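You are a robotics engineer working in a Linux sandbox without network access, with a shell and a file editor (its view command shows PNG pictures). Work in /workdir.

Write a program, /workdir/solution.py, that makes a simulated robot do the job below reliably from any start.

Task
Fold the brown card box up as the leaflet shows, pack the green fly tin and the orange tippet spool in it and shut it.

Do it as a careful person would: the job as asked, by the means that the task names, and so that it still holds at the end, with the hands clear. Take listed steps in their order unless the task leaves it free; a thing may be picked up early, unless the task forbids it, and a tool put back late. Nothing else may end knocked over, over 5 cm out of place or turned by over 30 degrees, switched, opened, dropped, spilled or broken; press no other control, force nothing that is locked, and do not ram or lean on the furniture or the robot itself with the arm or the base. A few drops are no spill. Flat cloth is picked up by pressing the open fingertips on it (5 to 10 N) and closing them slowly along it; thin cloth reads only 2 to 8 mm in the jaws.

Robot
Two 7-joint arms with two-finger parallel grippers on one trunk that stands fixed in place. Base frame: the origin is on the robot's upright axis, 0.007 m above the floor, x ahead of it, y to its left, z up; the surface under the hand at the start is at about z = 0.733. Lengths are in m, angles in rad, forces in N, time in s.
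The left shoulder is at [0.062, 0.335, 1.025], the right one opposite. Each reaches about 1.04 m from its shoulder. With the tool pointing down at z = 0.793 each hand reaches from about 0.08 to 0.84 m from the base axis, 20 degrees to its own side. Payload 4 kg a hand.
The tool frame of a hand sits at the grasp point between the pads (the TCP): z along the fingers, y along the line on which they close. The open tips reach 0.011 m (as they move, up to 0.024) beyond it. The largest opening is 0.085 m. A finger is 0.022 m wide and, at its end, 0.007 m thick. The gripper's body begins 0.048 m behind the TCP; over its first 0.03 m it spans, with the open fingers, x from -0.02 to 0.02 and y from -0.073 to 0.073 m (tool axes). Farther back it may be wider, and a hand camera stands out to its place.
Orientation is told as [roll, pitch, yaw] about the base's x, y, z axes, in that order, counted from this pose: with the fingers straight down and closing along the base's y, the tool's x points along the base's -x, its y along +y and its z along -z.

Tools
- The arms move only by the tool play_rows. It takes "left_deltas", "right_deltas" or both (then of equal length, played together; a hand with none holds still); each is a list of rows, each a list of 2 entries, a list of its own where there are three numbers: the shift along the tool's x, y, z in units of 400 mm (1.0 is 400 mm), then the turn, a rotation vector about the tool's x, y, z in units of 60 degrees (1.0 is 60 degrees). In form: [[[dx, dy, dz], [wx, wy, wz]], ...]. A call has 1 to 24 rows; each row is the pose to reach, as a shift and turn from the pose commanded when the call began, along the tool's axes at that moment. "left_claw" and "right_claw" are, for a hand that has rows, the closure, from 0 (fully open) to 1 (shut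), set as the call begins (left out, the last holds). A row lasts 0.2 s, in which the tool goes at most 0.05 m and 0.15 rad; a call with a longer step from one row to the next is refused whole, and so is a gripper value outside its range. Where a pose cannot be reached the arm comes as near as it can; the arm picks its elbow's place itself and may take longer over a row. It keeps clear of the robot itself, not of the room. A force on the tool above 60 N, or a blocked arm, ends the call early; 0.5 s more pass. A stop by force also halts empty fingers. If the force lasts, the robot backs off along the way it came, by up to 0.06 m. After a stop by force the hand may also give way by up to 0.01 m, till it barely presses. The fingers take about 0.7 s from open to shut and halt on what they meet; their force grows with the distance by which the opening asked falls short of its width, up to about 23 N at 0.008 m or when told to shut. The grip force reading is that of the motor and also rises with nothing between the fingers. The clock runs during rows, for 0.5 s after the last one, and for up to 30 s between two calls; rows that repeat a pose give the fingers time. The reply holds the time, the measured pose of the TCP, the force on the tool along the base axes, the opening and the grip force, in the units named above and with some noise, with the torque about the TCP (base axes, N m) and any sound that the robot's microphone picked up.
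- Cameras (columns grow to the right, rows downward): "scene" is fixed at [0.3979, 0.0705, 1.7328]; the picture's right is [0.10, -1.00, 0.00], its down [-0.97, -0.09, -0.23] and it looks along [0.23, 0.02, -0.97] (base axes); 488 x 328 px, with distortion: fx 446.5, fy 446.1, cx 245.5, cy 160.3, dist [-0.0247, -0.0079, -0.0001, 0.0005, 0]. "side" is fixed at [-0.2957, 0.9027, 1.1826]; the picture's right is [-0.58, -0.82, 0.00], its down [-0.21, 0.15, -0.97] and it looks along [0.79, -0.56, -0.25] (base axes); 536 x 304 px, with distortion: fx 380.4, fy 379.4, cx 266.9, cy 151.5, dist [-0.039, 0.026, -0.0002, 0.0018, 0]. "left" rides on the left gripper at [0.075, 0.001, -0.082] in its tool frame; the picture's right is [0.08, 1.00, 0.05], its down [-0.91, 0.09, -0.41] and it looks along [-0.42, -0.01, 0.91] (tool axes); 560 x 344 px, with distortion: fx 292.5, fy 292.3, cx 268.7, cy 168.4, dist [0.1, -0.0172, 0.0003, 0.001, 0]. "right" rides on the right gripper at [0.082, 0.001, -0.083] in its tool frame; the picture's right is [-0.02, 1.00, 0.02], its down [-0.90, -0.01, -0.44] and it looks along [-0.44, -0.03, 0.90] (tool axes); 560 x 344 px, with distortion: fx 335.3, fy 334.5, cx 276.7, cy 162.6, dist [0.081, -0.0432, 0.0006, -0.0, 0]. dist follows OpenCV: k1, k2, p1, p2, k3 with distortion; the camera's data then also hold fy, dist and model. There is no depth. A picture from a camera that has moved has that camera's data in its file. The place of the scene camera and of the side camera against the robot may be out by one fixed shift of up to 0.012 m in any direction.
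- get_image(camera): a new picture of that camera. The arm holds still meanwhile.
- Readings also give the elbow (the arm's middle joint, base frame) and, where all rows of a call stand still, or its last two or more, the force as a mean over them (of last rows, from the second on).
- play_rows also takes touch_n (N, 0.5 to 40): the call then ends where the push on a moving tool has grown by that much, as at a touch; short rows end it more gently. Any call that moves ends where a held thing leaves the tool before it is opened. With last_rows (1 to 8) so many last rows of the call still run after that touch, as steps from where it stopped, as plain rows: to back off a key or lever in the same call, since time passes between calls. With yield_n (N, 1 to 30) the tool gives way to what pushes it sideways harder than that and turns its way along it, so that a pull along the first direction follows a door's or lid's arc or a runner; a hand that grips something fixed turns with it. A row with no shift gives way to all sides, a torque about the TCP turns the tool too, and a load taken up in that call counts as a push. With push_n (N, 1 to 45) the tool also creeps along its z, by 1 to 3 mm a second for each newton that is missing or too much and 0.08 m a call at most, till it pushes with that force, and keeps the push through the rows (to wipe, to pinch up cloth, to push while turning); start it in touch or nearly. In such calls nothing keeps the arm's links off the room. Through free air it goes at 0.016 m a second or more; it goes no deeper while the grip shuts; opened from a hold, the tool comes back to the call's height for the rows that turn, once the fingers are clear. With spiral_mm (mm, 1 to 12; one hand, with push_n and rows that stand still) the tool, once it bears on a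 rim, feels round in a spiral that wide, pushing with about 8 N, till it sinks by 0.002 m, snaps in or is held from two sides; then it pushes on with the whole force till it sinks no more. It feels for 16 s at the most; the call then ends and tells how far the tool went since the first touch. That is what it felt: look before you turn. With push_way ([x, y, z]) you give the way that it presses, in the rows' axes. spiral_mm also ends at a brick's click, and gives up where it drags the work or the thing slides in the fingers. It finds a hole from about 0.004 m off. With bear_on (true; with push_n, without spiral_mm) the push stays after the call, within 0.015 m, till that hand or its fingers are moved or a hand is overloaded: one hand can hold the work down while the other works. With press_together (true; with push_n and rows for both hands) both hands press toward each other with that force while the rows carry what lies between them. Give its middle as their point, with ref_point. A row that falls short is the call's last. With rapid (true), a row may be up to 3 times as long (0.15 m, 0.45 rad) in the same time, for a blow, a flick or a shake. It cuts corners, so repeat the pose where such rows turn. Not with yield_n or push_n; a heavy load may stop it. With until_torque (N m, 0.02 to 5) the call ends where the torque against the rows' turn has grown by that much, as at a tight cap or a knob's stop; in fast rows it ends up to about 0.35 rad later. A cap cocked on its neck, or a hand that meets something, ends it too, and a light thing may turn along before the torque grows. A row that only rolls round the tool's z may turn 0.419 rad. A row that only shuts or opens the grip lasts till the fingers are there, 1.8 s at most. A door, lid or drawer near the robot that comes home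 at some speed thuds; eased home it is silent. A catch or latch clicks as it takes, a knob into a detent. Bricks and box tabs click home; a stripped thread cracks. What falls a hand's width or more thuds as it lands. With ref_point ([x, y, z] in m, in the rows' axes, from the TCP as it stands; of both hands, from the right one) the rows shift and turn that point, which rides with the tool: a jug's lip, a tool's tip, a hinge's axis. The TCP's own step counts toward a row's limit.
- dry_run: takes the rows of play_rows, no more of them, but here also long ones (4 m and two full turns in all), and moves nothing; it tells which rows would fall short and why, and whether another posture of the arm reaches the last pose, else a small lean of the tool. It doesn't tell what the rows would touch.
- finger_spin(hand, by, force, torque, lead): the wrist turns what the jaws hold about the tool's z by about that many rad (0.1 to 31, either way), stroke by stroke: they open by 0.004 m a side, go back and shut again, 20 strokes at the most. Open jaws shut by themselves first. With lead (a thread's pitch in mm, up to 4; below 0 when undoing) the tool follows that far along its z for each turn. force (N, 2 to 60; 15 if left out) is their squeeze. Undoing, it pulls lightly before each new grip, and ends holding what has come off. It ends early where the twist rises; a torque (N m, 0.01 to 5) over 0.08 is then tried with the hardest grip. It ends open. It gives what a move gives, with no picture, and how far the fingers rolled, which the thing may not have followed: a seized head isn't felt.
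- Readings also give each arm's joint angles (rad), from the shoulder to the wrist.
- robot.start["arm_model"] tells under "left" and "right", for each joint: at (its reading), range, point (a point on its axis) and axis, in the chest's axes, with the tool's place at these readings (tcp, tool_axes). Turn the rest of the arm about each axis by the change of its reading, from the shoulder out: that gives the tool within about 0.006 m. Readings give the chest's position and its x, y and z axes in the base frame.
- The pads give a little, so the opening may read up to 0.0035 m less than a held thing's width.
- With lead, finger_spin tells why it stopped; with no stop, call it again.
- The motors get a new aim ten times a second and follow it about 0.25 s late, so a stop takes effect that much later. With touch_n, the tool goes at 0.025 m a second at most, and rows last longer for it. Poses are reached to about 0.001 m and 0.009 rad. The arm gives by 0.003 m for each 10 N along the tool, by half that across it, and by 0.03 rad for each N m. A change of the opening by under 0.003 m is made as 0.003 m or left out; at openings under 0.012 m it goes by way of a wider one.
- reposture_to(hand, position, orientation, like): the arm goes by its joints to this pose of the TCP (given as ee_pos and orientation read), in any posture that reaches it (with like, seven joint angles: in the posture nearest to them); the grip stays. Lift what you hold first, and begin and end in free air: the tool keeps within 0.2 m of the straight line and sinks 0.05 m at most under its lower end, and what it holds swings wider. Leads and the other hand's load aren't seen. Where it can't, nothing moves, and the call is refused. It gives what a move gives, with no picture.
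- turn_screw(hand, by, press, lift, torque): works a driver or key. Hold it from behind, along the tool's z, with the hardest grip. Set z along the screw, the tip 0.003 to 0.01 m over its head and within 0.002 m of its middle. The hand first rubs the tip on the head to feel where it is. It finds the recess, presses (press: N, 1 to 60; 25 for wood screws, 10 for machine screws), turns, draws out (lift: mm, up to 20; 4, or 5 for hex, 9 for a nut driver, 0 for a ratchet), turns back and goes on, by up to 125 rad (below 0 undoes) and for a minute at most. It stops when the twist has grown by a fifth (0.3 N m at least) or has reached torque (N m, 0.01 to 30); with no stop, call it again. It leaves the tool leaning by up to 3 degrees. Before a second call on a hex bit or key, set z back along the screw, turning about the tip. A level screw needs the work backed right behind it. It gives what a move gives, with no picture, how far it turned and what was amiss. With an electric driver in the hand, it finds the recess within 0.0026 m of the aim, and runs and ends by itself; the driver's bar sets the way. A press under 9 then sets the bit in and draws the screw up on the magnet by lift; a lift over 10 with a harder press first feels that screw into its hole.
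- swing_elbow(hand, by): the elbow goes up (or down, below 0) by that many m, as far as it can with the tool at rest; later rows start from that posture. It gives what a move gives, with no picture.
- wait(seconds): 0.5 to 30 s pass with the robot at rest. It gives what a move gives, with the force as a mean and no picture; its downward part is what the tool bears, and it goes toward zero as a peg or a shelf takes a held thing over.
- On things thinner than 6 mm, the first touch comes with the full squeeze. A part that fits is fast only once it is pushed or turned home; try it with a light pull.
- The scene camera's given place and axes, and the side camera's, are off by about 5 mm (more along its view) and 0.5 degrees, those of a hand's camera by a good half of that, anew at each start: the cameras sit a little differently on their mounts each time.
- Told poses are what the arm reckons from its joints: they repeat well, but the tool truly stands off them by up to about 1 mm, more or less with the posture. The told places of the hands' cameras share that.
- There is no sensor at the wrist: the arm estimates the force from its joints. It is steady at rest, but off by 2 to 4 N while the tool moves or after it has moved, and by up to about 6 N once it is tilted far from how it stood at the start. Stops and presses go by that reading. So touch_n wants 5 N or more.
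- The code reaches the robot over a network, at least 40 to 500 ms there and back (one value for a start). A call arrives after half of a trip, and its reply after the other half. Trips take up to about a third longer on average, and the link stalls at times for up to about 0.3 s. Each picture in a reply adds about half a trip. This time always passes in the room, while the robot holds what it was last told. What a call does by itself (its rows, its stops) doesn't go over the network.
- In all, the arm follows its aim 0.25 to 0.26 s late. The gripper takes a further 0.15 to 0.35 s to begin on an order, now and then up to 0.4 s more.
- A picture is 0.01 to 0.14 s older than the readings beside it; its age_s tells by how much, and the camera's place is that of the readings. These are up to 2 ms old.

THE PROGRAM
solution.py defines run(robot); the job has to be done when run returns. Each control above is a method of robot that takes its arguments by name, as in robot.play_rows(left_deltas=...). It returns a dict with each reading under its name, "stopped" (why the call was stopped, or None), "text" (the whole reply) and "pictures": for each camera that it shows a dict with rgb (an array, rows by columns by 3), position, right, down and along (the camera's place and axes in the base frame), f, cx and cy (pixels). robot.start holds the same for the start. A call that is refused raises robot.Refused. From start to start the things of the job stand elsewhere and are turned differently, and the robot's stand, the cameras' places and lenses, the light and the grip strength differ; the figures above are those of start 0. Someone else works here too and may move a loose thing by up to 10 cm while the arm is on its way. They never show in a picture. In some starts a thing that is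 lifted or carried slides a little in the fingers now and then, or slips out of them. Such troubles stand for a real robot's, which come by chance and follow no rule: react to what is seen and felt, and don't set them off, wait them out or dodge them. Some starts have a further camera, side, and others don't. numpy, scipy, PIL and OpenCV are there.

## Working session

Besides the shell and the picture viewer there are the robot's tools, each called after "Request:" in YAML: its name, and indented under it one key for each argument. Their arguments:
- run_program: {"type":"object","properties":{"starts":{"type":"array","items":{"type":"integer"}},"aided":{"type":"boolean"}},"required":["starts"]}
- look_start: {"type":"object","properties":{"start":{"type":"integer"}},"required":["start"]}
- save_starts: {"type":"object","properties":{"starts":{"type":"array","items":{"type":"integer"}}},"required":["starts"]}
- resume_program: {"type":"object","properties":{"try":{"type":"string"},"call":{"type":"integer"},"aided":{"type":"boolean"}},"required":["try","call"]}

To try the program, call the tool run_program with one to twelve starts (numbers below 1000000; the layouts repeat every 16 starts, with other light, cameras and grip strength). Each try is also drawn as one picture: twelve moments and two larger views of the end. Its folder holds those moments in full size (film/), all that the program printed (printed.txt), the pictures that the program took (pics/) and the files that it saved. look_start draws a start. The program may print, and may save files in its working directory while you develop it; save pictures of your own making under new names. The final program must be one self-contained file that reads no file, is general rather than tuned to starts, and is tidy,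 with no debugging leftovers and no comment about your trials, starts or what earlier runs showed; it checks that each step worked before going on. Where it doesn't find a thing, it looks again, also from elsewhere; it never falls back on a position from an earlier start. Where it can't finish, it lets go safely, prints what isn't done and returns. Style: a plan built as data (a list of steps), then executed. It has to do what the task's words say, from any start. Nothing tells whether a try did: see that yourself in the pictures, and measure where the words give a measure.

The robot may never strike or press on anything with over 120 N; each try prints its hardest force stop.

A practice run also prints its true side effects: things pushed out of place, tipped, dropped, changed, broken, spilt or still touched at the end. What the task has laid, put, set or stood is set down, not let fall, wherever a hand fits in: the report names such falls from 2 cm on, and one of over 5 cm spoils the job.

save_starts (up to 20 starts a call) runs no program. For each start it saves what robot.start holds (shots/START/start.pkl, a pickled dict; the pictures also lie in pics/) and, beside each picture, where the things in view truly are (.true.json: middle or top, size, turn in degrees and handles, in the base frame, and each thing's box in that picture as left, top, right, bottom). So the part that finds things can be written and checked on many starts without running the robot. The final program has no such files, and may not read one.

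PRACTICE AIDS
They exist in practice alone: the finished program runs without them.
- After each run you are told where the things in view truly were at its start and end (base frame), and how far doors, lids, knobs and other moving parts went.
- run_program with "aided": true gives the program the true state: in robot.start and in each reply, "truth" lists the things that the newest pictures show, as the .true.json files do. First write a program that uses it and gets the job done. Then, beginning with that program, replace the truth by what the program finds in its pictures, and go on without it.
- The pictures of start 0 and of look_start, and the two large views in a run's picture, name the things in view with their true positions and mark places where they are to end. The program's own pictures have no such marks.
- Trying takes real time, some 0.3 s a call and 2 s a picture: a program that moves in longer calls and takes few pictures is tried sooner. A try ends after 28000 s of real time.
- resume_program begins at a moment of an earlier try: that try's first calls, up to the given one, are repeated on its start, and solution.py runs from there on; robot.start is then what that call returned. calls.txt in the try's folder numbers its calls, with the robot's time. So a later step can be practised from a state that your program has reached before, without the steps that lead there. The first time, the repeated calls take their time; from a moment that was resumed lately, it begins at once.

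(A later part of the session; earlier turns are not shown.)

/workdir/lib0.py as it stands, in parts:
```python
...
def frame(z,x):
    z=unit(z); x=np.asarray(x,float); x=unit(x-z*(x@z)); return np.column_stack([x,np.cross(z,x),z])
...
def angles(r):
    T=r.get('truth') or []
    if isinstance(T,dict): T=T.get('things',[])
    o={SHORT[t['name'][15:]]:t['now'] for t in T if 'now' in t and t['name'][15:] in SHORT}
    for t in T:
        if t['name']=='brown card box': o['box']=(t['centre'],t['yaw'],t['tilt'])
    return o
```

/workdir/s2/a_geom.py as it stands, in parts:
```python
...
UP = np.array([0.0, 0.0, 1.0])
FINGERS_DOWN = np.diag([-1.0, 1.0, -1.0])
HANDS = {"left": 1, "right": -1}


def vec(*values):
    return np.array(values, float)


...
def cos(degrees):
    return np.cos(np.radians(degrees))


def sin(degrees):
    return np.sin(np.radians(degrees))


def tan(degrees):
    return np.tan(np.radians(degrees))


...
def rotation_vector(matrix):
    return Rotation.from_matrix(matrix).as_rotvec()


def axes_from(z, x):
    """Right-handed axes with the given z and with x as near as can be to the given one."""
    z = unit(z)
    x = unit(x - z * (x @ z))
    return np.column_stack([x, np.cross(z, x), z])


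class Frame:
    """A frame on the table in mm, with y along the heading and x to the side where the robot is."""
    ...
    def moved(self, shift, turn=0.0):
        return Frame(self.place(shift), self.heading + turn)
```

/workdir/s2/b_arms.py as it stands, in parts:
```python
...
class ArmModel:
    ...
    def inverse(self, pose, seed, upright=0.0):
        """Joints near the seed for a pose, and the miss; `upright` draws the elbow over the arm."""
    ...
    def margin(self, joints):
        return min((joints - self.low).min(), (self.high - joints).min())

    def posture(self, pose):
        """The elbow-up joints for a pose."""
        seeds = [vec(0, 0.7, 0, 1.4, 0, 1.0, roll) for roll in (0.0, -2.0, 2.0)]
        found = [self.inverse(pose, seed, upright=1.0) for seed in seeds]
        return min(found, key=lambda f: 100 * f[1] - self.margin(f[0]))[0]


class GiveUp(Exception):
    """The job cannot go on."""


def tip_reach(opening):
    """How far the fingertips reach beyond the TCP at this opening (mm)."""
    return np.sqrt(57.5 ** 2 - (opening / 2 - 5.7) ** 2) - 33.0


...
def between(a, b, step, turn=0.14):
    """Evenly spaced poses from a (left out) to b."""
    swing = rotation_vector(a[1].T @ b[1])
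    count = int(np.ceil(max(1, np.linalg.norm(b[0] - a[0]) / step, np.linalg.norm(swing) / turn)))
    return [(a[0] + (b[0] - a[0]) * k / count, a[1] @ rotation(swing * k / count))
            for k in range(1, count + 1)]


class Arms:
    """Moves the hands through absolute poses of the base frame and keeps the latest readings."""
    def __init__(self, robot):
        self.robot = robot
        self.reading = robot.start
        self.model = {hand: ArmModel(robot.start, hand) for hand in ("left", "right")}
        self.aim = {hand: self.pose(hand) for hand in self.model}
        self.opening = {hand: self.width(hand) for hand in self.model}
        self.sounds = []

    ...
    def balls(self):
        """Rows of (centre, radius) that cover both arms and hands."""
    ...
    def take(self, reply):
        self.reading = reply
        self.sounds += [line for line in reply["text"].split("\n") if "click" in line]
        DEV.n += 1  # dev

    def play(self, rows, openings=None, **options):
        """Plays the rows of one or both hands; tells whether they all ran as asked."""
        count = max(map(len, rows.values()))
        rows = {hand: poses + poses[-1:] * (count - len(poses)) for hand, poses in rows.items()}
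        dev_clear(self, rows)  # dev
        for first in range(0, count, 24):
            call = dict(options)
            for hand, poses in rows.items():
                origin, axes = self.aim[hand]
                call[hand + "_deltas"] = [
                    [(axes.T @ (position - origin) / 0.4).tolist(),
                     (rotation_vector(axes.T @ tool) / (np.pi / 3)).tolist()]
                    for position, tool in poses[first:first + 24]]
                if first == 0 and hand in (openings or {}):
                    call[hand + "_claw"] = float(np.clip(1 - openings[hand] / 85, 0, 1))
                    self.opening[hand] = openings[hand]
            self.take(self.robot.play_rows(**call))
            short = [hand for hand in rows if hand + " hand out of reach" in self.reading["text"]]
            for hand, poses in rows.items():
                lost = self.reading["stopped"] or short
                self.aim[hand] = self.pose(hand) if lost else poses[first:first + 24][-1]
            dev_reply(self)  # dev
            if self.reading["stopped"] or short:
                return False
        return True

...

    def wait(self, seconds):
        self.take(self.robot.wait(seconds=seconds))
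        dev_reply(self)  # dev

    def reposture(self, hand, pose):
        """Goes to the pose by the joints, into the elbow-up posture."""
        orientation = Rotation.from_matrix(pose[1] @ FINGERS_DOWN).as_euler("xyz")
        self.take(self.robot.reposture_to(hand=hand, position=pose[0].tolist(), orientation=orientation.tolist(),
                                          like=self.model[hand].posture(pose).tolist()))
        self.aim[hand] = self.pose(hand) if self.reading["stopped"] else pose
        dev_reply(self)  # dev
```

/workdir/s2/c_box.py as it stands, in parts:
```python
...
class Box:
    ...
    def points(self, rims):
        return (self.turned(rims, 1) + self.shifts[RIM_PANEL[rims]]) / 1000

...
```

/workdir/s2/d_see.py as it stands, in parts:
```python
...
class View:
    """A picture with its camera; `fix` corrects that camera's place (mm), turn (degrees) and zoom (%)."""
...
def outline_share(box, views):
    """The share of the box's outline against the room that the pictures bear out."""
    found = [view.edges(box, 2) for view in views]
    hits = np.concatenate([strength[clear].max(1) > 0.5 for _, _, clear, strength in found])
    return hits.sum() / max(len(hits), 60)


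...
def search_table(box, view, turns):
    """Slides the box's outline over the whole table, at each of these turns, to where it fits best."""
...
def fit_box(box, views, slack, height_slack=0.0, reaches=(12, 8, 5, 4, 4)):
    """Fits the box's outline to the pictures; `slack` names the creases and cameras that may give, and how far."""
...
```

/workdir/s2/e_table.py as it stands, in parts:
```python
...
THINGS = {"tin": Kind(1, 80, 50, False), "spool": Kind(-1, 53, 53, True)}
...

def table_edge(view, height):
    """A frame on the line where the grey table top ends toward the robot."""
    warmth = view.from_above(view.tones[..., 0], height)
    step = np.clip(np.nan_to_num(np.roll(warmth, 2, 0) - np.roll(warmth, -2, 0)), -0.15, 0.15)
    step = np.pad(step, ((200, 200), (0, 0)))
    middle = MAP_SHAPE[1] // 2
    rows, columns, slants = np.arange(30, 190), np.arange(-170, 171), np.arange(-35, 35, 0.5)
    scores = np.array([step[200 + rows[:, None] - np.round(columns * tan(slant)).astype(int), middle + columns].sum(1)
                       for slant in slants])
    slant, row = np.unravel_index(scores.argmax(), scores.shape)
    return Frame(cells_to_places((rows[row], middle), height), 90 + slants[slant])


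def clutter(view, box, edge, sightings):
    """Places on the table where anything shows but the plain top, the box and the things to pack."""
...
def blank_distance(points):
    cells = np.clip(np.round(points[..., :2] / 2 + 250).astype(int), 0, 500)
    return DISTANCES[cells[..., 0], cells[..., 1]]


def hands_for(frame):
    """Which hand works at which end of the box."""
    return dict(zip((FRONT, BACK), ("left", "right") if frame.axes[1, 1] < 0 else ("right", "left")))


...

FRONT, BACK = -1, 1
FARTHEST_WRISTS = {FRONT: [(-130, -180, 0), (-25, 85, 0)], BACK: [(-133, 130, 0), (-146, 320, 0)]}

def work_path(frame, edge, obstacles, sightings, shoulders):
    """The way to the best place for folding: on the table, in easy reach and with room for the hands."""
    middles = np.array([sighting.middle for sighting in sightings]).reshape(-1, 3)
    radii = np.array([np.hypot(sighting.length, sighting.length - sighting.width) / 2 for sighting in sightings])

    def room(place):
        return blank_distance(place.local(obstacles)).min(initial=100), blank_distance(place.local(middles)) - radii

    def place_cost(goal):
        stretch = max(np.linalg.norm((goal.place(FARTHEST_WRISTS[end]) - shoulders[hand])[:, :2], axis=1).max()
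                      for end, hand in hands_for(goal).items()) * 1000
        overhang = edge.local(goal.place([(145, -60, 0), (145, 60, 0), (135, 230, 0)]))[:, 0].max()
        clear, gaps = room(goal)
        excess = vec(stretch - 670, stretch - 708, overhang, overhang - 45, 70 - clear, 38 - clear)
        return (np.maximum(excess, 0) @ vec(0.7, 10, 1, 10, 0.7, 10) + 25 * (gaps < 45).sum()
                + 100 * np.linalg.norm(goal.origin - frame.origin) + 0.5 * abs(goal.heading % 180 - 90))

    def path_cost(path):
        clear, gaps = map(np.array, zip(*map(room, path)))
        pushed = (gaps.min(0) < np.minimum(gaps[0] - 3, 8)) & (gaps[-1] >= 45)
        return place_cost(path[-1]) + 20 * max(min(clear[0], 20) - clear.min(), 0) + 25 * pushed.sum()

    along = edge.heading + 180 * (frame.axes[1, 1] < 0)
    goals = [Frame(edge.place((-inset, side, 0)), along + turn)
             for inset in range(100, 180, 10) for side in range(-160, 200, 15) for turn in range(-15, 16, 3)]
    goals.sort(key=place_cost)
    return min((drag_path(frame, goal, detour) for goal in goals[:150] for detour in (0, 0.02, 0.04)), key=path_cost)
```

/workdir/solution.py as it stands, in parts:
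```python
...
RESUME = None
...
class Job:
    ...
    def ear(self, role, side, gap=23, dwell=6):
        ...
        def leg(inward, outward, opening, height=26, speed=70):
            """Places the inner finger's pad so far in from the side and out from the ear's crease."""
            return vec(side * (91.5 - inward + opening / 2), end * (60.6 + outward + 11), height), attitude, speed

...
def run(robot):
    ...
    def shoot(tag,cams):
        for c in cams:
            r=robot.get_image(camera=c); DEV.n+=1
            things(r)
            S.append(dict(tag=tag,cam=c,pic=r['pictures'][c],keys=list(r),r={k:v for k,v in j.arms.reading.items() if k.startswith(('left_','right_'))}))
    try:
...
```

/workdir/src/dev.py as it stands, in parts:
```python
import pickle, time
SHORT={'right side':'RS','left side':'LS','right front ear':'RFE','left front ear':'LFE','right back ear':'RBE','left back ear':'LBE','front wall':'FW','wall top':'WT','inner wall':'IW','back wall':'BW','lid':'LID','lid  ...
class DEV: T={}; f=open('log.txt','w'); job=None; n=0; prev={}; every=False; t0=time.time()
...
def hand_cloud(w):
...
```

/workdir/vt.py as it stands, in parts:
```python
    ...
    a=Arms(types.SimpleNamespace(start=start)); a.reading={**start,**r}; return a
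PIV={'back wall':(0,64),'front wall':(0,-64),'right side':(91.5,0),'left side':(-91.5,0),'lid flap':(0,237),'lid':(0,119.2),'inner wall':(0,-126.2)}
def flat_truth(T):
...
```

```bash
cd /workdir && grep -H " floor " runs/0[12345]*/log.txt | cut -c6-130 | tail -14; grep -l "gripped" runs/*/log.txt; cut -c1-150 runs/029_start10/log.txt | sed 's/box.*\][0-9]* //' | head -18;  cut -c1-170 $(grep -l "gripped" runs/*/log.txt | tail -1) | sed 's/box.*\][0-9]* //' | grep -B11 -A5 gripped; cut -c1-170 runs/034_start10/log.txt | sed 's/box.*\][0-9]* //' | head -27
```

```text
015_start10/log.txt:#26 68s floor -2.0: F[45.3 9.9 6.9]f[5 -1 32] B[-110.5 1.4 3.9]f[-1 2 1]w85 box[7 -1 1]176  
017_start10/log.txt:#8 36s floor -1.6: F[-45.8 10.0 6.9]f[3 0 26] B[110.1 2.4 4.3]f[-0 0 2]w85 box[-1 0 1]176  
017_start10/log.txt:#28 71s floor -2.0: F[44.9 10.3 6.8]f[4 -0 31] B[-110.5 1.1 3.9]f[-1 1 1]w85 box[-0 -0 1]176  
017_start10/log.txt:#80 182s floor -0.9: F[-0.1 -141.3 2.2]f[3 -2 5]w86 B[-0.3 14.6 5.6]f[2 2 26] box[-0 -0 1]176  
018_start10/log.txt:#78 172s floor -0.7: F[-0.4 -154.3 1.9]f[3 -0 6]w61 B[-0.0 15.0 5.5]f[2 2 26] box[-0 -0 1]176  
019_start10/log.txt:#81 177s floor -0.7: F[0.2 -155.0 1.9]f[2 -2 6]w61 B[-1.0 -15.3 5.5]f[3 4 26] box[-1 -1 1]176  
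020_start10/log.txt:#8 35s floor -1.5: F[-45.2 10.2 7.0]f[5 -1 27] B[110.9 1.3 4.4]f[-1 1 1]w85 box[-0 0 1]176  
020_start10/log.txt:#31 76s floor -1.9: F[44.5 9.7 6.7]f[4 -0 30] B[-110.8 1.5 4.0]f[-1 2 0]w85 box[-1 1 1]176  
020_start10/log.txt:#88 198s floor -0.8: F[-0.5 -154.9 1.8]f[1 -1 7]w61 B[-0.6 -15.4 5.5]f[3 5 24] box[-0 -1 1]176  
029_start10/log.txt:#152 292s floor -2.0: F[24.1 181.2 5.2]f[6 -2 26] B[-144.6 187.8 2.6]f[0 1 0] box[-0 -0 1]176  
029_start10/log.txt:#172 329s floor -3.1: F[-26.2 181.7 5.3]f[4 -3 26] B[144.8 188.1 1.5]f[-1 1 -0] box[-1 1 1]176  
029_start10/log.txt:#192 364s floor -1.6: F[-1.1 161.1 5.3]f[5 -4 26] B[-0.3 299.9 -1.1]f[1 -1 3] box[-0 1 1]176  
031_start10/log.txt:#214 401s floor -1.8: F[-0.3 11.0 6.8]f[2 -0 28] B[0.1 255.4 -1.3]f[-0 -1 2] box[-0 0 1]176  
033_start10/log.txt:#192 364s floor -1.8: F[-0.6 161.4 5.0]f[4 -2 26] B[-0.6 300.5 -1.3]f[1 -0 2] box[-0 0 1]176  
runs/019_start10/log.txt
runs/020_start10/log.txt
#151 290s bear: F[24.1 181.2 5.2]f[6 -2 26] B[-136.4 240.7 70.0]f[-1 1 -1] FW=90 IW=85 LBE=88 LFE=90 LS=90 RBE=88 RFE=90 RS=90 WT=94 
#151 290s hold: F[24.1 181.2 5.2]f[6 -2 26] B[-136.4 240.7 70.0]f[-1 1 -1]  
#152 292s floor -2.0: F[24.1 181.2 5.2]f[6 -2 26] B[-144.6 187.8 2.6]f[0 1 0]  
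#154 294s bear: F[24.2 181.1 5.2]f[11 -3 32] B[-138.4 188.4 4.8]f[-11 -2 -2]  
#155 295s bear: F[24.2 181.1 5.2]f[9 1 30] B[-138.3 188.4 5.1]f[-12 -1 -2]  
#156 296s hook20: F[24.7 181.1 5.2]f[9 1 31] B[-133.3 188.7 20.0]f[-11 0 -1]  
#157 298s hooked: F[24.7 181.0 5.2]f[9 1 30] B[-124.1 188.6 34.7]f[-8 -1 2]  
#158 299s unhooked: F[24.7 181.2 5.3]f[-0 4 27] B[-148.6 188.5 30.5]f[-1 1 -2]  
#159 301s 70: F[24.6 180.8 5.3]f[1 4 27] B[-110.8 189.0 33.1]f[-4 2 0]  
#160 303s bent: F[24.6 180.8 5.3]f[1 4 27] B[-73.3 188.3 28.9]f[-3 1 1]  
#161 304s bent: F[24.6 180.8 5.3]f[1 4 27] B[-62.9 187.9 12.8]f[-1 0 3]  
#162 305s bear: F[24.6 180.8 5.3]f[1 4 27] B[-62.3 188.1 8.9]f[0 2 3]  
#163 306s bear: F[24.6 180.8 5.3]f[0 4 27] B[-62.2 188.1 8.6]f[2 1 7]  
#164 307s bear: F[24.6 180.8 5.3]f[1 4 27] B[-62.2 188.1 8.5]f[2 2 9]  
#165 316s dwelt: F[24.6 180.8 5.3]f[0 4 27] B[-62.3 188.1 8.5]f[2 2 9]  
#166 318s released: F[24.6 180.8 5.3]f[1 4 26] B[-107.6 188.3 60.1]f[-0 0 -2]  
#171 327s bear: F[-26.2 181.7 5.3]f[4 -3 26] B[138.9 240.6 69.6]f[-1 1 -1]  
#171 327s hold: F[-26.2 181.7 5.3]f[4 -3 26] B[138.9 240.6 69.6]f[-1 1 -1]  
#86 193s bear: F[90.2 -115.2 85.0]f[1 -2 -0]w38 B[-0.5 -15.2 5.5]f[3 5 25]  
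#86 193s hold: F[90.2 -115.2 85.0]f[1 -2 -0]w38 B[-0.5 -15.2 5.5]f[3 5 25]  
#88 198s floor -0.8: F[-0.5 -154.9 1.8]f[1 -1 7]w61 B[-0.6 -15.4 5.5]f[3 5 24]  
#90 200s bear: F[-0.5 -148.4 1.4]f[2 -13 2]w62 B[-0.6 -15.4 5.3]f[4 11 32]  
#91 201s bear: F[-0.5 -148.4 1.4]f[3 -13 2]w62 B[-0.7 -15.4 5.3]f[1 9 31]  
#92 203s hook20: F[0.1 -145.5 20.2]f[0 -11 0]w62 B[-0.2 -15.2 5.3]f[1 9 30] FW=2 IW=7 WT=7 
#93 204s hooked: F[0.0 -131.0 42.6]f[2 -10 3]w62 B[-0.3 -15.1 5.3]f[1 9 30] FW=-0 IW=21 WT=26 
#94 206s unhooked: F[0.2 -158.6 41.1]f[1 -1 -0]w60 B[-0.2 -15.1 5.5]f[-3 -1 28] IW=5 WT=8 
#95 208s scoop: F[-0.3 -143.7 26.1]f[2 -4 1]w60 B[-0.0 -15.3 5.5]f[-2 -1 27] FW=2 IW=7 WT=10 
#96 210s scoop: F[-0.4 -149.0 24.3]f[2 -3 1]w27 B[-0.0 -15.3 5.5]f[-2 -1 27] FW=5 IW=10 WT=14 
#97 211s deep: F[-0.1 -139.2 23.9]f[1 -3 1]w27 B[-0.0 -15.3 5.5]f[-2 -1 27] FW=7 WT=15 
#98 212s gripped: F[-0.9 -137.2 24.1]f[1 -0 1]w3 B[-0.1 -15.2 5.5]f[-2 -1 27] IW=18 WT=21 
#99 213s carry 20: F[-0.8 -130.5 41.1]f[-1 2 -3]w3 B[0.1 -15.3 5.5]f[-2 -1 27] FW=22 IW=16 WT=20 
#100 214s carry 40: F[-0.8 -117.0 59.2]f[-2 3 -5]w3 B[0.1 -15.3 5.5]f[-2 -1 27] FW=41 IW=12 WT=15 
#101 216s carry 60: F[-0.8 -98.6 72.7]f[-3 1 -10]w3 B[0.1 -15.3 5.5]f[-2 -1 27] FW=60 IW=7 WT=11 
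#102 217s carry 85: F[-0.7 -73.8 80.4]f[-0 -6 -7]w3 B[0.2 -15.2 5.5]f[-2 -1 28] FW=82 IW=0 RFE=88 WT=4 
#103 218s back 60: F[-0.8 -92.1 74.9]f[-2 4 -6]w3 B[0.2 -15.2 5.5]f[-2 -1 28] FW=63 IW=12 RFE=88 WT=14 
#198 372s 60: F[0.2 161.1 5.3]f[-2 -2 29] B[0.1 265.5 35.4]f[-1 3 1] FL=71 FW=90 IW=85 LBE=88 LS=90 LW=103 RBE=88 RS=90 RW=103 WT=94 
#199 373s 104: F[0.2 161.1 5.3]f[-2 -1 28] B[-0.5 241.7 32.3]f[-0 3 2] FL=105 
#201 377s rel: F[0.2 161.1 5.3]f[-2 -1 28] B[-0.2 285.9 69.3]f[1 -0 -0] FL=58 
#204 383s bear: F[-40.2 10.4 6.9]f[3 -0 26] B[-0.3 286.0 68.8]f[0 -0 0]  
#204 383s hold: F[-40.2 10.4 6.9]f[3 -0 26] B[-0.3 286.0 68.8]f[0 -0 0]  
#206 386s grip: F[-40.2 10.4 6.9]f[3 -0 26] B[83.2 187.6 20.7]f[-2 2 -2]w3 RW=101 
#207 387s a 10: F[-40.3 10.6 6.9]f[3 0 26] B[82.3 183.1 40.9]f[0 1 -3]w3 BW=8 LID=2 
#208 388s a 20: F[-40.3 10.8 6.9]f[2 1 25] B[81.5 174.8 60.8]f[-1 2 -3]w4 BW=17 LID=5 
#209 389s a 30: F[-40.4 10.8 6.9]f[2 1 25] B[81.4 162.3 80.0]f[-2 3 -3]w5 BW=27 
#210 390s a 40: F[-40.4 10.9 6.9]f[2 1 25] B[81.2 147.0 95.6]f[-1 2 -2]w6 BW=37 LID=6 
#211 391s a 50: F[-40.4 11.0 6.9]f[2 1 25] B[81.4 128.7 108.2]f[-2 -0 -4]w6 BW=47 LID=7 RW=100 
#213 396s back: F[-40.3 10.7 6.9]f[2 0 26] B[81.3 172.9 65.6]f[-1 4 1]w4 BW=21 LID=2 RW=101 
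#214 397s open: F[-40.3 10.6 6.9]f[2 0 25] B[82.4 172.5 64.5]f[-0 2 -0]w26 BW=19 LID=0 
#216 401s behind: F[-40.4 10.6 6.9]f[2 0 26] B[-0.4 230.6 8.3]f[-2 1 -1]  
#217 402s push 12: F[-40.4 10.6 6.9]f[2 0 25] B[-0.1 228.0 25.8]f[-2 1 -1]  
#218 403s push 22: F[-40.4 10.6 6.9]f[2 0 26] B[0.6 219.7 52.4]f[-1 2 -1] BW=25 LID=1 
#219 405s push 35: F[-40.4 10.6 6.9]f[2 0 26] B[0.7 202.5 83.0]f[-1 3 -2] BW=34 LID=4 
#220 406s push 48: F[-40.4 10.6 6.9]f[2 0 25] B[0.4 179.5 109.9]f[-2 3 -2] BW=44 LID=7 
#221 407s push 60: F[-40.4 10.6 6.9]f[2 0 25] B[0.2 153.1 129.3]f[-1 2 -3] BW=55 LID=8 
#222 408s push 72: F[-40.4 10.6 6.9]f[2 0 25] B[0.2 124.1 143.9]f[0 3 -2] BW=66 
#223 409s push 84: F[-40.4 10.6 6.9]f[2 0 25] B[0.8 91.4 150.8]f[-0 2 -2] BW=79 LBE=89 RBE=89 
#224 410s push 86: F[-40.4 10.6 6.9]f[2 0 25] B[0.0 85.3 139.7]f[-1 3 -1] BW=81 
#225 411s push 88: F[-40.4 10.6 6.9]f[2 0 25] B[0.2 79.0 85.3]f[-2 2 -1] BW=86 LID=6 
#226 412s push 96: F[-40.5 10.0 6.8]f[2 -1 25] B[-2.1 74.4 49.1]f[1 11 15] BW=90 LBE=92 LID=1 RBE=92 
#227 416s w: F[-40.7 9.8 6.8]f[2 -1 25] B[-2.1 74.2 49.2]f[1 10 15]  
#228 419s rel: F[-40.6 9.8 6.8]f[2 -1 26] B[-0.6 197.1 97.4]f[-1 2 -1] BW=43 LBE=88 RBE=88 
#230 423s stop: F[0.0 -74.4 41.8]f[1 -2 -0] B[1.6 197.1 97.0]f[-1 2 -1]  
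```

```bash
cd /workdir && python3 - <<'E'
s=open('s2/b_arms.py').read()
s='\n'.join(l for l in s.split('\n') if '# dev' not in l)
s=s.replace('''class GiveUp(Exception):
    """The job cannot go on."""''','''class Hitch(Exception):
    """A step did not go as planned."""''')
s=s.replace("self.sounds = []","self.clicks = 0").replace('''self.sounds += [line for line in reply["text"].split("\\n") if "click" in line]''','''self.clicks += reply["text"].count("click")''')
a=s.index('    def play(');b=s.index('    def wait(')
s=s[:a]+'''    def play(self, rows, openings, **options):
        """Plays the rows of one or both hands so that they end together."""
        count = max(map(len, rows.values()))
        rows = {hand: [poses[((k + 1) * len(poses) - 1) // count] for k in range(count)]
                for hand, poses in rows.items()}
        for first in range(0, count, 24):
            call = dict(options)
            for hand, poses in rows.items():
                origin, axes = self.aim[hand]
                call[hand + "_deltas"] = [
                    [(axes.T @ (position - origin) / 0.4).tolist(),
                     (rotation_vector(axes.T @ tool) / (np.pi / 3)).tolist()]
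                    for position, tool in poses[first:first + 24]]
                if first == 0 and hand in openings:
                    call[hand + "_claw"] = float(np.clip(1 - openings[hand] / 85, 0, 1))
            self.take(self.robot.play_rows(**call))
            for hand, poses in rows.items():
                self.aim[hand] = poses[first:first + 24][-1]
            short = [hand for hand in rows if hand + " hand out of reach" in self.reading["text"]]
            if self.reading["stopped"] or short:
                self.aim.update({hand: self.pose(hand) for hand in short or rows})
                raise Hitch(self.reading["stopped"] or "out of reach")

'''+s[b:]
open('s2/b_arms.py','w').write(s)
s=open('s2/e_table.py').read()
s=s.replace("FRONT, BACK = -1, 1\n","")
s=s.replace('''    radii = np.array([np.hypot(sighting.length, sighting.length - sighting.width) / 2 for sighting in sightings])
''','''    radii = np.array([radius_of(sighting) for sighting in sightings])
''')
s=s.replace('''def table_edge(''','''def radius_of(sighting):
    return np.hypot(sighting.length, 1.6 * (sighting.length - sighting.width)) / 2


def table_edge(''')
s=s.replace('''        clear, gaps = map(np.array, zip(*map(room, path)))
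        pushed = (gaps.min(0) < np.minimum(gaps[0] - 3, 8)) & (gaps[-1] >= 45)
        return place_cost(path[-1]) + 20 * max(min(clear[0], 20) - clear.min(), 0) + 25 * pushed.sum()
''','''        clear = [room(place) for place in path]
        return place_cost(path) + 20 * max(min(clear[0], 20) - min(clear), 0)
''')
s=s.replace('''    middles = np.array([sighting.middle for sighting in sightings]).reshape(-1, 3)
    radii = np.array([radius_of(sighting) for sighting in sightings])

''','')
s=s.replace(".min(initial=100), blank_distance(place.local(middles)) - radii",".min(initial=100)")
s=s.replace("    def place_cost(goal):\n","    def place_cost(path):\n        goal, clear = path[-1], room(path[-1])\n").replace("        clear, gaps = room(goal)\n","")
s=s.replace("25 * (gaps < 45).sum()","25 * sum(in_the_way(one, path) for one in sightings)").replace("goals.sort(key=place_cost)","goals.sort(key=lambda goal: place_cost([goal]))")
s=s.replace('''FARTHEST_WRISTS =''','''def in_the_way(sighting, path, margin=40):
    """Whether the blank would push the thing on this path, or end too near it for the fingers."""
    gaps = [blank_distance(frame.local(sighting.middle)) - radius_of(sighting) for frame in path]
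    return gaps[-1] < margin or min(gaps) < min(gaps[0] - 3, 10)


FARTHEST_WRISTS =''')
open('s2/e_table.py','w').write(s)
s=open('s2/a_geom.py').read()
s=s.replace('HANDS = {"left": 1, "right": -1}\n','HANDS = {"left": 1, "right": -1}\nFRONT, BACK = -1, 1\n')
open('s2/a_geom.py','w').write(s)
E
cat > s2/f_hands.py <<'E'


# ---------------------------------------------------------------- the hands, in the box's frame

Leg = namedtuple("Leg", "tip attitude speed")


def leaning(end, lean, sideways=0.0):
    """A hand that closes across the box, its body and camera toward its own end."""
    return axes_from(vec(-tan(sideways), -end * tan(lean), -1), vec(0, end, 0))


def lengthwise(end, lean):
    """A hand that closes along the box, leaning toward its own end, its camera away from the robot."""
    return axes_from(leaning(end, lean)[:, 2], vec(-1, 0, 0))


def corner(attitude, way):
    """From the middle of the shut fingertips to their outermost corner or edge along `way`."""
    x, y = attitude[:, 0], attitude[:, 1]
    return 11 * x * np.sign(round(x @ way, 3)) + 7.5 * y * np.sign(round(y @ way, 3))


def low_corner(attitude, out, opening):
    """From the middle of the fingertips to the low corner that pushes against `out`; a pad's, if open."""
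    if not opening:
        return corner(attitude, -UP - 0.05 * out)
    x, y = attitude[:, 0], attitude[:, 1]
    return 11 * x * np.sign(round(-x[2], 3)) + opening / 2 * y * np.sign(y @ out)


def midway(end, y, z, lean, speed=60, ahead=11, attitude=leaning):
    """A leg in the box's middle plane for the point `ahead` of the fingertips' middle, seen from their end."""
    return Leg(vec(0, y + end * ahead * cos(lean), z - ahead * sin(lean)), attitude(end, lean), speed)


class Hands:
    """Moves the middles of the fingertips along legs that are given in a frame on the table."""

    def __init__(self, robot, frame):
        self.arms, self.frame = Arms(robot), frame
        self.held_at = None

    def hand(self, end):
        return hands_for(self.frame)[end]

    def pose(self, end, tip, attitude):
        tool = axes_from(self.frame.axes @ attitude[:, 2], self.frame.axes @ attitude[:, 0])
        return self.frame.place(tip) - tool[:, 2] * tip_reach(self.arms.opening[self.hand(end)]) / 1000, tool

    def stance(self, end, position, tool):
        reach = tip_reach(self.arms.opening[self.hand(end)]) / 1000
        local = self.frame.axes.T @ tool
        return self.frame.local(position + tool[:, 2] * reach), axes_from(local[:, 2], local[:, 0])

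    def tip(self, end):
        return self.stance(end, *self.arms.pose(self.hand(end)))[0]

    def aimed(self, end):
        return self.stance(end, *self.arms.aim[self.hand(end)])

    def force(self, end):
        return self.frame.axes.T @ self.arms.force(self.hand(end))

    def width(self, end):
        return self.arms.width(self.hand(end))

    def shifted(self, end, shift, speed):
        tip, attitude = self.aimed(end)
        return Leg(tip + shift, attitude, speed)

    def over(self, end, tip, attitude, height=90):
        """Legs up, across and down to a place."""
        here, now = self.aimed(end)
        up = [Leg(vec(*here[:2], height), now, 200)] if here[2] < height - 5 else []
        return up + [Leg(vec(*tip[:2], max(height, tip[2])), attitude, 240), Leg(tip, attitude, 160)]

    def move(self, legs, openings=None, **options):
        """Moves one or both hands along their legs, at the legs' speeds in mm/s."""
        openings = {self.hand(end): opening for end, opening in (openings or {}).items()}
        self.arms.opening.update(openings)
        rows = {}
        for end in legs:
            poses = [self.arms.aim[self.hand(end)]]
            for tip, attitude, speed in legs[end]:
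                poses += between(poses[-1], self.pose(end, tip, attitude), min(0.048, speed * 0.0002))
            rows[self.hand(end)] = poses[1:]
        self.arms.play(rows, openings, **options)

    def go(self, end, *legs, opening=None, **options):
        self.move({end: legs}, None if opening is None else {end: opening}, **options)

    def grip(self, end, opening):
        hand = self.hand(end)
        self.arms.opening[hand] = opening
        self.arms.play({hand: [self.arms.aim[hand]]}, {hand: opening})

    def bear(self, wanted, tries=3):
        """Shifts the hands' aims until they feel these forces (NaN: any)."""
        for _ in range(tries):
            excess = {end: np.nan_to_num(self.force(end) - force) for end, force in wanted.items()}
            if max(np.abs(force).max() for force in excess.values()) < 2.0:
                return
            self.move({end: [self.shifted(end, np.clip(force * [0.65, 0.75, 0.5], -9, 9), 25)] * 2
                       for end, force in excess.items()})

    def pressing(self, end, spot, lean=25, depth=11):
        """Legs that press shut fingers on card that lies flat."""
        attitude = leaning(end, lean)
        tip = vec(*spot[:2], CARD) - corner(attitude, -UP)
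        return self.over(end, tip + 8 * UP, attitude) + [Leg(tip - depth * UP, attitude, 30)]

    def hold(self, end, spot, lean=25):
        """Holds the box down at this spot."""
        self.go(end, *self.pressing(end, spot, lean), opening=0)
        if self.force(end)[2] < 6 or self.tip(end)[2] > 12:
            raise Hitch("the holding fingers are not on flat card")
        self.held_at = self.tip(end)
        self.bear({end: vec(np.nan, np.nan, 32)}, 1)

    def follow(self, end):
        """Shifts the frame by as much as the card has slid with the holding fingers."""
        self.frame = self.frame.moved((self.tip(end) - self.held_at) * [1, 1, 0])

    def letting_go(self, end):
        """Legs that take the load off a pressing hand without dragging the card."""
        return [Leg(self.tip(end) + lift * UP, self.aimed(end)[1], 60) for lift in (1, 10)]

    def hook(self, end, hinge, out, length, attitude, opening, angle):
        """Lifts a flat panel by pressing a fingertip on its cut edge and carrying that round the crease."""
        edge = hinge + out * length - low_corner(attitude, out, opening)
        self.go(end, *self.over(end, edge - 12 * out + 12 * UP, attitude, 75),
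                Leg(edge - 12 * out - 1.5 * UP, attitude, 25), opening=opening)
        edge[2] = min(self.tip(end)[2] - CARD - 0.2, edge[2])
        self.go(end, Leg(edge - 12 * out + 7 * UP, attitude, 60), Leg(edge + 6 * out + 7 * UP, attitude, 60),
                Leg(edge + 6 * out, attitude, 20))
        self.go(end, Leg(edge - 4 * out, attitude, 25))
        unstrained = Leg(*self.aimed(-end), 10)
        self.bear({end: np.where(out == 0, np.nan, 13 * out), -end: np.where(out == 0, np.nan, -10 * out)})
        base = self.aimed(end)[0]
        arc = [Leg(base + length * (out * (cos(a) - 1) + UP * (sin(a) - 0.003 * max(a - 40, 0))), attitude, 40)
               for a in range(5, angle + 1, 5)]
        self.go(end, *arc[:4])
        self.go(end, *arc[4:8])
        self.move({end: arc[8:], -end: [unstrained]})
        self.follow(-end)

    def crease(self, end, hinge, out, length, attitude, opening, angle, dwell):
        """Pushes a raised panel on to this angle and keeps it there while the crease sets."""
        contact = low_corner(attitude, out, opening) if opening else corner(attitude, -out - 0.05 * UP)
        radius, half = length - 14, CARD / 2
        arc = [Leg(hinge + out * (radius * cos(a) + half * sin(a)) + UP * (half + radius * sin(a) - half * cos(a))
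                   - contact, attitude, 70) for a in np.linspace(85, angle, 8)]
        self.go(end, *arc[:1] * 4, *arc, opening=opening)
        push = UP * cos(angle) - out * sin(angle)
        for _ in range(2):
            self.follow(-end)
            lag = (arc[-1].tip - self.tip(end)) @ push
            self.go(end, self.shifted(end, push * np.clip(1.6 * lag, -10, 10), 40))
        self.arms.wait(dwell)
        self.go(end, *[leg._replace(speed=130) for leg in arc[::-2]],
                Leg(hinge + out * 25 + UP * (length + 14) - contact, attitude, 130))
E
cat > s2/g_job.py <<'E'


# ---------------------------------------------------------------- the job

TABLE_GUESS = 0.74
HAND_CAMERA_SLACK = vec(2, 2, 2, 0.25, 0.25, 0.25, 1)
CAMERA_SLACK = {"left": HAND_CAMERA_SLACK, "right": HAND_CAMERA_SLACK, "scene": vec(8, 8, 10, 0.6, 0.6, 0.6, 1)}


def on_back(angle, along, off=-CARD / 2):
    """(y, z) of a point so far along the straight back wall and lid at this angle, and so far off their middle."""
    return 64 + along * cos(angle) - off * sin(angle), CARD / 2 + along * sin(angle) + off * cos(angle)


class Job(Hands):
    """What is known of the box and the things, and the ways to look at them and work on them."""

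    def __init__(self, robot):
        super().__init__(robot, Frame(vec(0.5, 0, TABLE_GUESS), -90))
        self.robot = robot
        self.fixes = {camera: np.zeros(7) for camera in CAMERA_SLACK}
        self.angles = dict.fromkeys(PANELS, 0.0)
        self.seen, self.edge, self.obstacles, self.work_place = {}, None, None, None
        self.attempt = 0

    # Looking

    def view(self, camera):
        picture = self.robot.get_image(camera=camera)["pictures"][camera]
        return View(camera, picture, self.fixes[camera], self.arms.balls())

    def adopt(self, box):
        self.frame, self.angles = box.frame, box.angles

    def clear_view(self):
        """Takes both arms out to the sides, high over the table."""
        for hand, side in HANDS.items():
            place = vec(0.45 - 0.06 * self.attempt, side * (0.48 + 0.05 * self.attempt), self.frame.origin[2] + 0.3)
            self.arms.reposture(hand, (place, axes_from(vec(0, -0.1 * side, -1), vec(0, side, 0))))
        return self.view("scene")

    def stand_back(self, back_at):
        """Lifts both hands to where their cameras see the box from its two ends."""
        legs = {}
        for end, tip in ((FRONT, vec(0, -100, 120)), (BACK, vec(0, *back_at))):
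            rise = Leg(vec(*self.tip(end)[:2], max(self.tip(end)[2] + 10, tip[2] - 20)), self.aimed(end)[1], 200)
            legs[end] = [*self.letting_go(end), rise, Leg(tip, leaning(end, 10), 240)]
        self.move(legs, {FRONT: 0, BACK: 0})

    def look(self, changed=(), back_at=(100, 120)):
        """Finds the box anew, with the angles of the changed panels."""
        self.stand_back(back_at)
        views = [self.view(hand) for hand in HANDS]
        self.adopt(track(Box(self.frame, self.angles), views, changed))
        return views

    def folded(self, limits, back_at=(100, 120)):
        """Whether these panels stand within these angles."""
        self.angles.update({name: np.mean(span) for name, span in limits.items()})
        self.look(limits, back_at)
        return all(low <= self.angles[name] <= high for name, (low, high) in limits.items())

    def survey(self):
        """Finds the blank, feels the table's height and sets the cameras right against the blank's outline."""
        scene = self.clear_view()
        box = fit_box(search_table(Box(self.frame, {}), scene, range(0, 360, 3)), [scene], {})
        if outline_share(box, [scene]) < 0.6:
            raise Hitch("the blank is not in sight")
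        middle = box.frame.place((0, 50, 0))
        middle[0] = min(middle[0], 0.56)
        self.frame = Frame(middle, 90 * np.sign(box.frame.axes[1, 1]))

        def views_from(near, apart, height, turn, lean):
            ways = {end: vec(sin(turn), end * cos(turn), 0) for end in (FRONT, BACK)}
            self.move({end: self.over(end, vec(near, end * apart, height), axes_from(-UP - way * tan(lean), way))
                       for end, way in ways.items()}, {FRONT: 0, BACK: 0})
            return [self.view(hand) for hand in HANDS]

        views = views_from(80, 130, 150, 80, 0) + views_from(0, 180, 150, 20, -12) + views_from(0, 130, 130, -15, 12)
        box = fit_box(box, views, {}, 10, (40, 30, 20, 12, 8, 5))
        self.go(BACK, *self.pressing(BACK, self.frame.local(box.frame.place((0, 30, 0))), depth=10))
        if self.force(BACK)[2] < 5:
            raise Hitch("the table is not where it was seen")
        height = self.frame.place(self.tip(BACK) - PRESSED_TIP_HEIGHT * UP)[2]
        self.go(BACK, *self.letting_go(BACK))
        box = Box(Frame(vec(*box.frame.origin[:2], height), box.frame.heading), {})
        self.adopt(fit_box(box, views + [scene], CAMERA_SLACK, 0, (16, 12, 8, 6, 5, 4, 4)))
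        self.edge = table_edge(scene, height)
        self.seen = {name: find_thing(scene, name, height) for name in THINGS}
        self.obstacles = clutter(scene, Box(self.frame, {}), self.edge, self.sightings())
        self.surveyed = outline_share(Box(self.frame, {}), views) > 0.7

    def blank_found(self):
        return self.surveyed

    def sightings(self):
        return [sighting for sighting in self.seen.values() if sighting]

    # Making room

    def draw_blank(self):
        """Sets aside what is in the way, and slides the blank under both hands to the place for folding."""
        shoulders = {hand: model.points[1] for hand, model in self.arms.model.items()}
        path = work_path(self.frame, self.edge, self.obstacles, self.sightings(), shoulders)
        self.work_place = path[-1]
        for name, sighting in self.seen.items():
            if sighting and in_the_way(sighting, path):
                self.set_aside(name, path)
        self.frame = self.work_place
        spots = {FRONT: (0, -40, 0), BACK: (-35, 145, 0)}
        tracks = {end: [self.frame.local(frame.place(spot)) for frame in path] for end, spot in spots.items()}
        self.move({end: self.pressing(end, track[0]) for end, track in tracks.items()}, {FRONT: 0, BACK: 0})
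        self.move({end: [self.shifted(end, spot - track[0], 60) for spot in track] for end, track in tracks.items()})

    def blank_placed(self):
        self.look(back_at=(180, 120))
        ends = [(0, -180, 0), (0, 280, 0)]
        return np.abs(self.work_place.local(self.frame.place(ends)) - ends).max() < 15

    def set_aside(self, name, path):
        """Puts a thing down at the nearest free spot in easy reach that the blank's path leaves alone."""
        end = self.pick(name)
        sighting, shoulder = self.seen[name], self.arms.model[self.hand(end)].points[1]
        others = np.array([*self.obstacles, *(other.middle for other in self.sightings() if other is not sighting)])

        def cost(spot):
            gaps = [1000 * np.linalg.norm(others - point, axis=1).min() - radius_of(sighting)
                    for point in np.linspace(sighting.middle, spot, 6)]
            excess = vec(70 - gaps[-1], min(gaps[0], 45) - min(gaps), self.edge.local(spot)[0] + 70,
                         1000 * np.linalg.norm((spot - shoulder)[:2]) - 680)
            return (1000 * np.linalg.norm(spot - sighting.middle) + 10 * np.maximum(excess, 0).sum()
                    + 1000 * in_the_way(sighting._replace(middle=spot), path, 60))

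        steps = np.arange(-0.24, 0.25, 0.02)
        spot = min((sighting.middle + vec(x, y, 0) for x in steps for y in steps), key=cost)
        self.carry(end, self.shifted(end, self.frame.local(spot) - self.frame.local(sighting.middle), 120))
        self.set_down(end, name, 0)

    # Folding

    def fold_side(self, name):
        out = PANELS[name].out
        hinge, attitude = PANELS[name].hinge + vec(0, 12, 0), leaning(BACK, 20, 3.8 * out[0])
        self.hold(FRONT, -45 * out)
        self.hook(BACK, hinge, out, 55.3, attitude, 72, 60)
        self.crease(BACK, hinge, out, 55.3, attitude, 30, 145 + 3 * self.attempt, 7 + 8 * self.attempt)

    def fold_ear(self, name):
        """Sweeps the ear round with one finger, then pinches it against its side while the crease sets."""
        end, side = int(PANELS[name].out[1]), PANELS[PANELS[name].parent].out[0]
        gap = 23 - 4 * self.attempt

        def leg(inward, outward, opening, height=26, sideways=0):
            """Places the inner finger's pad so far in from the side and out from the ear's crease."""
            tip = vec(side * (91.5 - inward + opening / 2), end * (71.6 + outward), height)
            return Leg(tip, leaning(end, 12, side * sideways), 70 if height < 50 else 150)

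        self.go(end, Leg(vec(side * 60, end * 130, 100), leaning(end, 12), 240), opening=52)
        self.hold(-end, (0, -end * 25))
        sweep = [leg(u, v, 52) for u, v in [(-14, 42), (5, 37), (19, 22), (24, 2), (28, -12), (34, -22), (36, -35)]]
        self.go(end, *self.over(end, *leg(-36, 44, 52, sideways=-4)[:2], 85), *sweep[:2])
        self.go(end, *sweep[2:4])
        self.go(end, *sweep[4:])
        self.go(end, leg(gap - 2.5, -35, gap), opening=gap)
        self.arms.wait(6)
        self.go(end, *[leg(gap - 2.5, -35, gap)] * 2, leg(34, -33, 38), leg(32, -10, 38), leg(26, 10, 38),
                leg(22, 14, 38, 85), opening=38)

    def raise_front(self):
        """Lifts the inner wall's edge, grips that wall and carries the front wall up by it."""
        def leg(y, z, lean, ahead=0, speed=60):
            return midway(FRONT, y, z, lean, speed, ahead, lengthwise)

        def carried(wall, lean):
            return leg(-64 - 58.6 * cos(wall) - 24 * sin(lean), 1.5 + 58.6 * sin(wall) + 24 * cos(lean), lean, 0, 50)

        self.go(FRONT, leg(-160, 110, 4, 0, 200), opening=60)
        self.hold(BACK, (0, -5))
        self.hook(FRONT, vec(0, -122, 0), vec(0, -1, 0), 56.5, lengthwise(FRONT, 4), 60, 50)
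        self.go(FRONT, leg(-186, self.aimed(FRONT)[0][2], 4, -30))
        self.follow(BACK)
        self.go(FRONT, leg(-192, 30, 40, -30, 100), leg(-186, 7, 40, -30), leg(-166, 7, 40, -30))
        self.go(FRONT, *[leg(-158, 16, 40, -13)] * 4, opening=26)
        self.go(FRONT, carried(4, 42))
        self.grip_card(FRONT)
        for wall, lean in [(20, 32), (40, 22), (60, 12), (85, 4)]:
            self.go(FRONT, carried(wall, lean))
        self.arms.wait(4)
        self.go(FRONT, carried(58, 10))
        self.grip(FRONT, 46)
        self.go(FRONT, leg(-112, 125, 10, 0, 150))

    def grip_card(self, end):
        self.grip(end, 0)
        if not 1.2 < self.width(end) < 9:
            raise Hitch("the card is not between the fingers")

    def roll_front(self):
        """Rolls the inner wall over the ears, draws its tabs to the slots and presses them home."""
        self.go(FRONT, midway(FRONT, -190, 120, 25, 240))
        self.hold(BACK, (0, 52))
        self.go(FRONT, midway(FRONT, -180, 60, 30, 150), midway(FRONT, -145, 60, 30, 100))
        self.arms.clicks = 0
        for y, z, lean in [(-105, 74, 30), (-80, 84, 30), (-56, 82, 28), (-36, 74, 22)]:
            self.go(FRONT, midway(FRONT, y, z, lean, 50))
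        for y, z, lean in [(-36, 68, 15), (-42, 62, 12), (-44, 54, 10), (-44, 44, 6), (-42, 34, 3), (-43, 25, 0)]:
            self.go(FRONT, midway(FRONT, y, z, lean, 50, -11))
        self.bear({BACK: vec(np.nan, np.nan, 40)}, 1)
        for y, z in [(-39, 12), (-36, 5), (-46, 5)]:
            self.go(FRONT, midway(FRONT, y, z, -2, 40, -11))
        for y, z, lean in [(-54, 6, -3), (-60, 7, -5), (-66, 9, -8), (-70, 11, -8), (-73, 12, -8)]:
            self.move({FRONT: [midway(FRONT, y, z, lean, 40, -11)] * 2, BACK: [self.shifted(BACK, vec(0, 2, 0), 20)]})
        self.move({FRONT: [midway(FRONT, -55, 11, -8, 40, -11), midway(FRONT, -45, 12, -2, 40, -11)],
                   BACK: [self.shifted(BACK, vec(0, -10, 5), 15)]})
        self.go(FRONT, midway(FRONT, -40, 40, 0, 80, -11), midway(FRONT, -45, 72, 5, 80, -11))
        self.follow(BACK)
        for x in (0, -48, 48):
            if x == 0 or self.arms.clicks < 2:
                above = Leg(vec(x, -50, 70), leaning(FRONT, 5), 100)
                self.go(FRONT, above, Leg(vec(x, -50, 43), above.attitude, 15))
                self.arms.wait(2)
                self.go(FRONT, above)

    def fold_wing(self, name):
        out = PANELS[name].out
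        hinge, attitude = PANELS[name].hinge + vec(0, 198, 0), leaning(BACK, 22)
        self.go(BACK, Leg(vec(140 * out[0], 240, 90), attitude, 240))
        self.hold(FRONT, (-25 * out[0], 170), 15)
        self.hook(BACK, hinge, out, 46, attitude, 0, 60)
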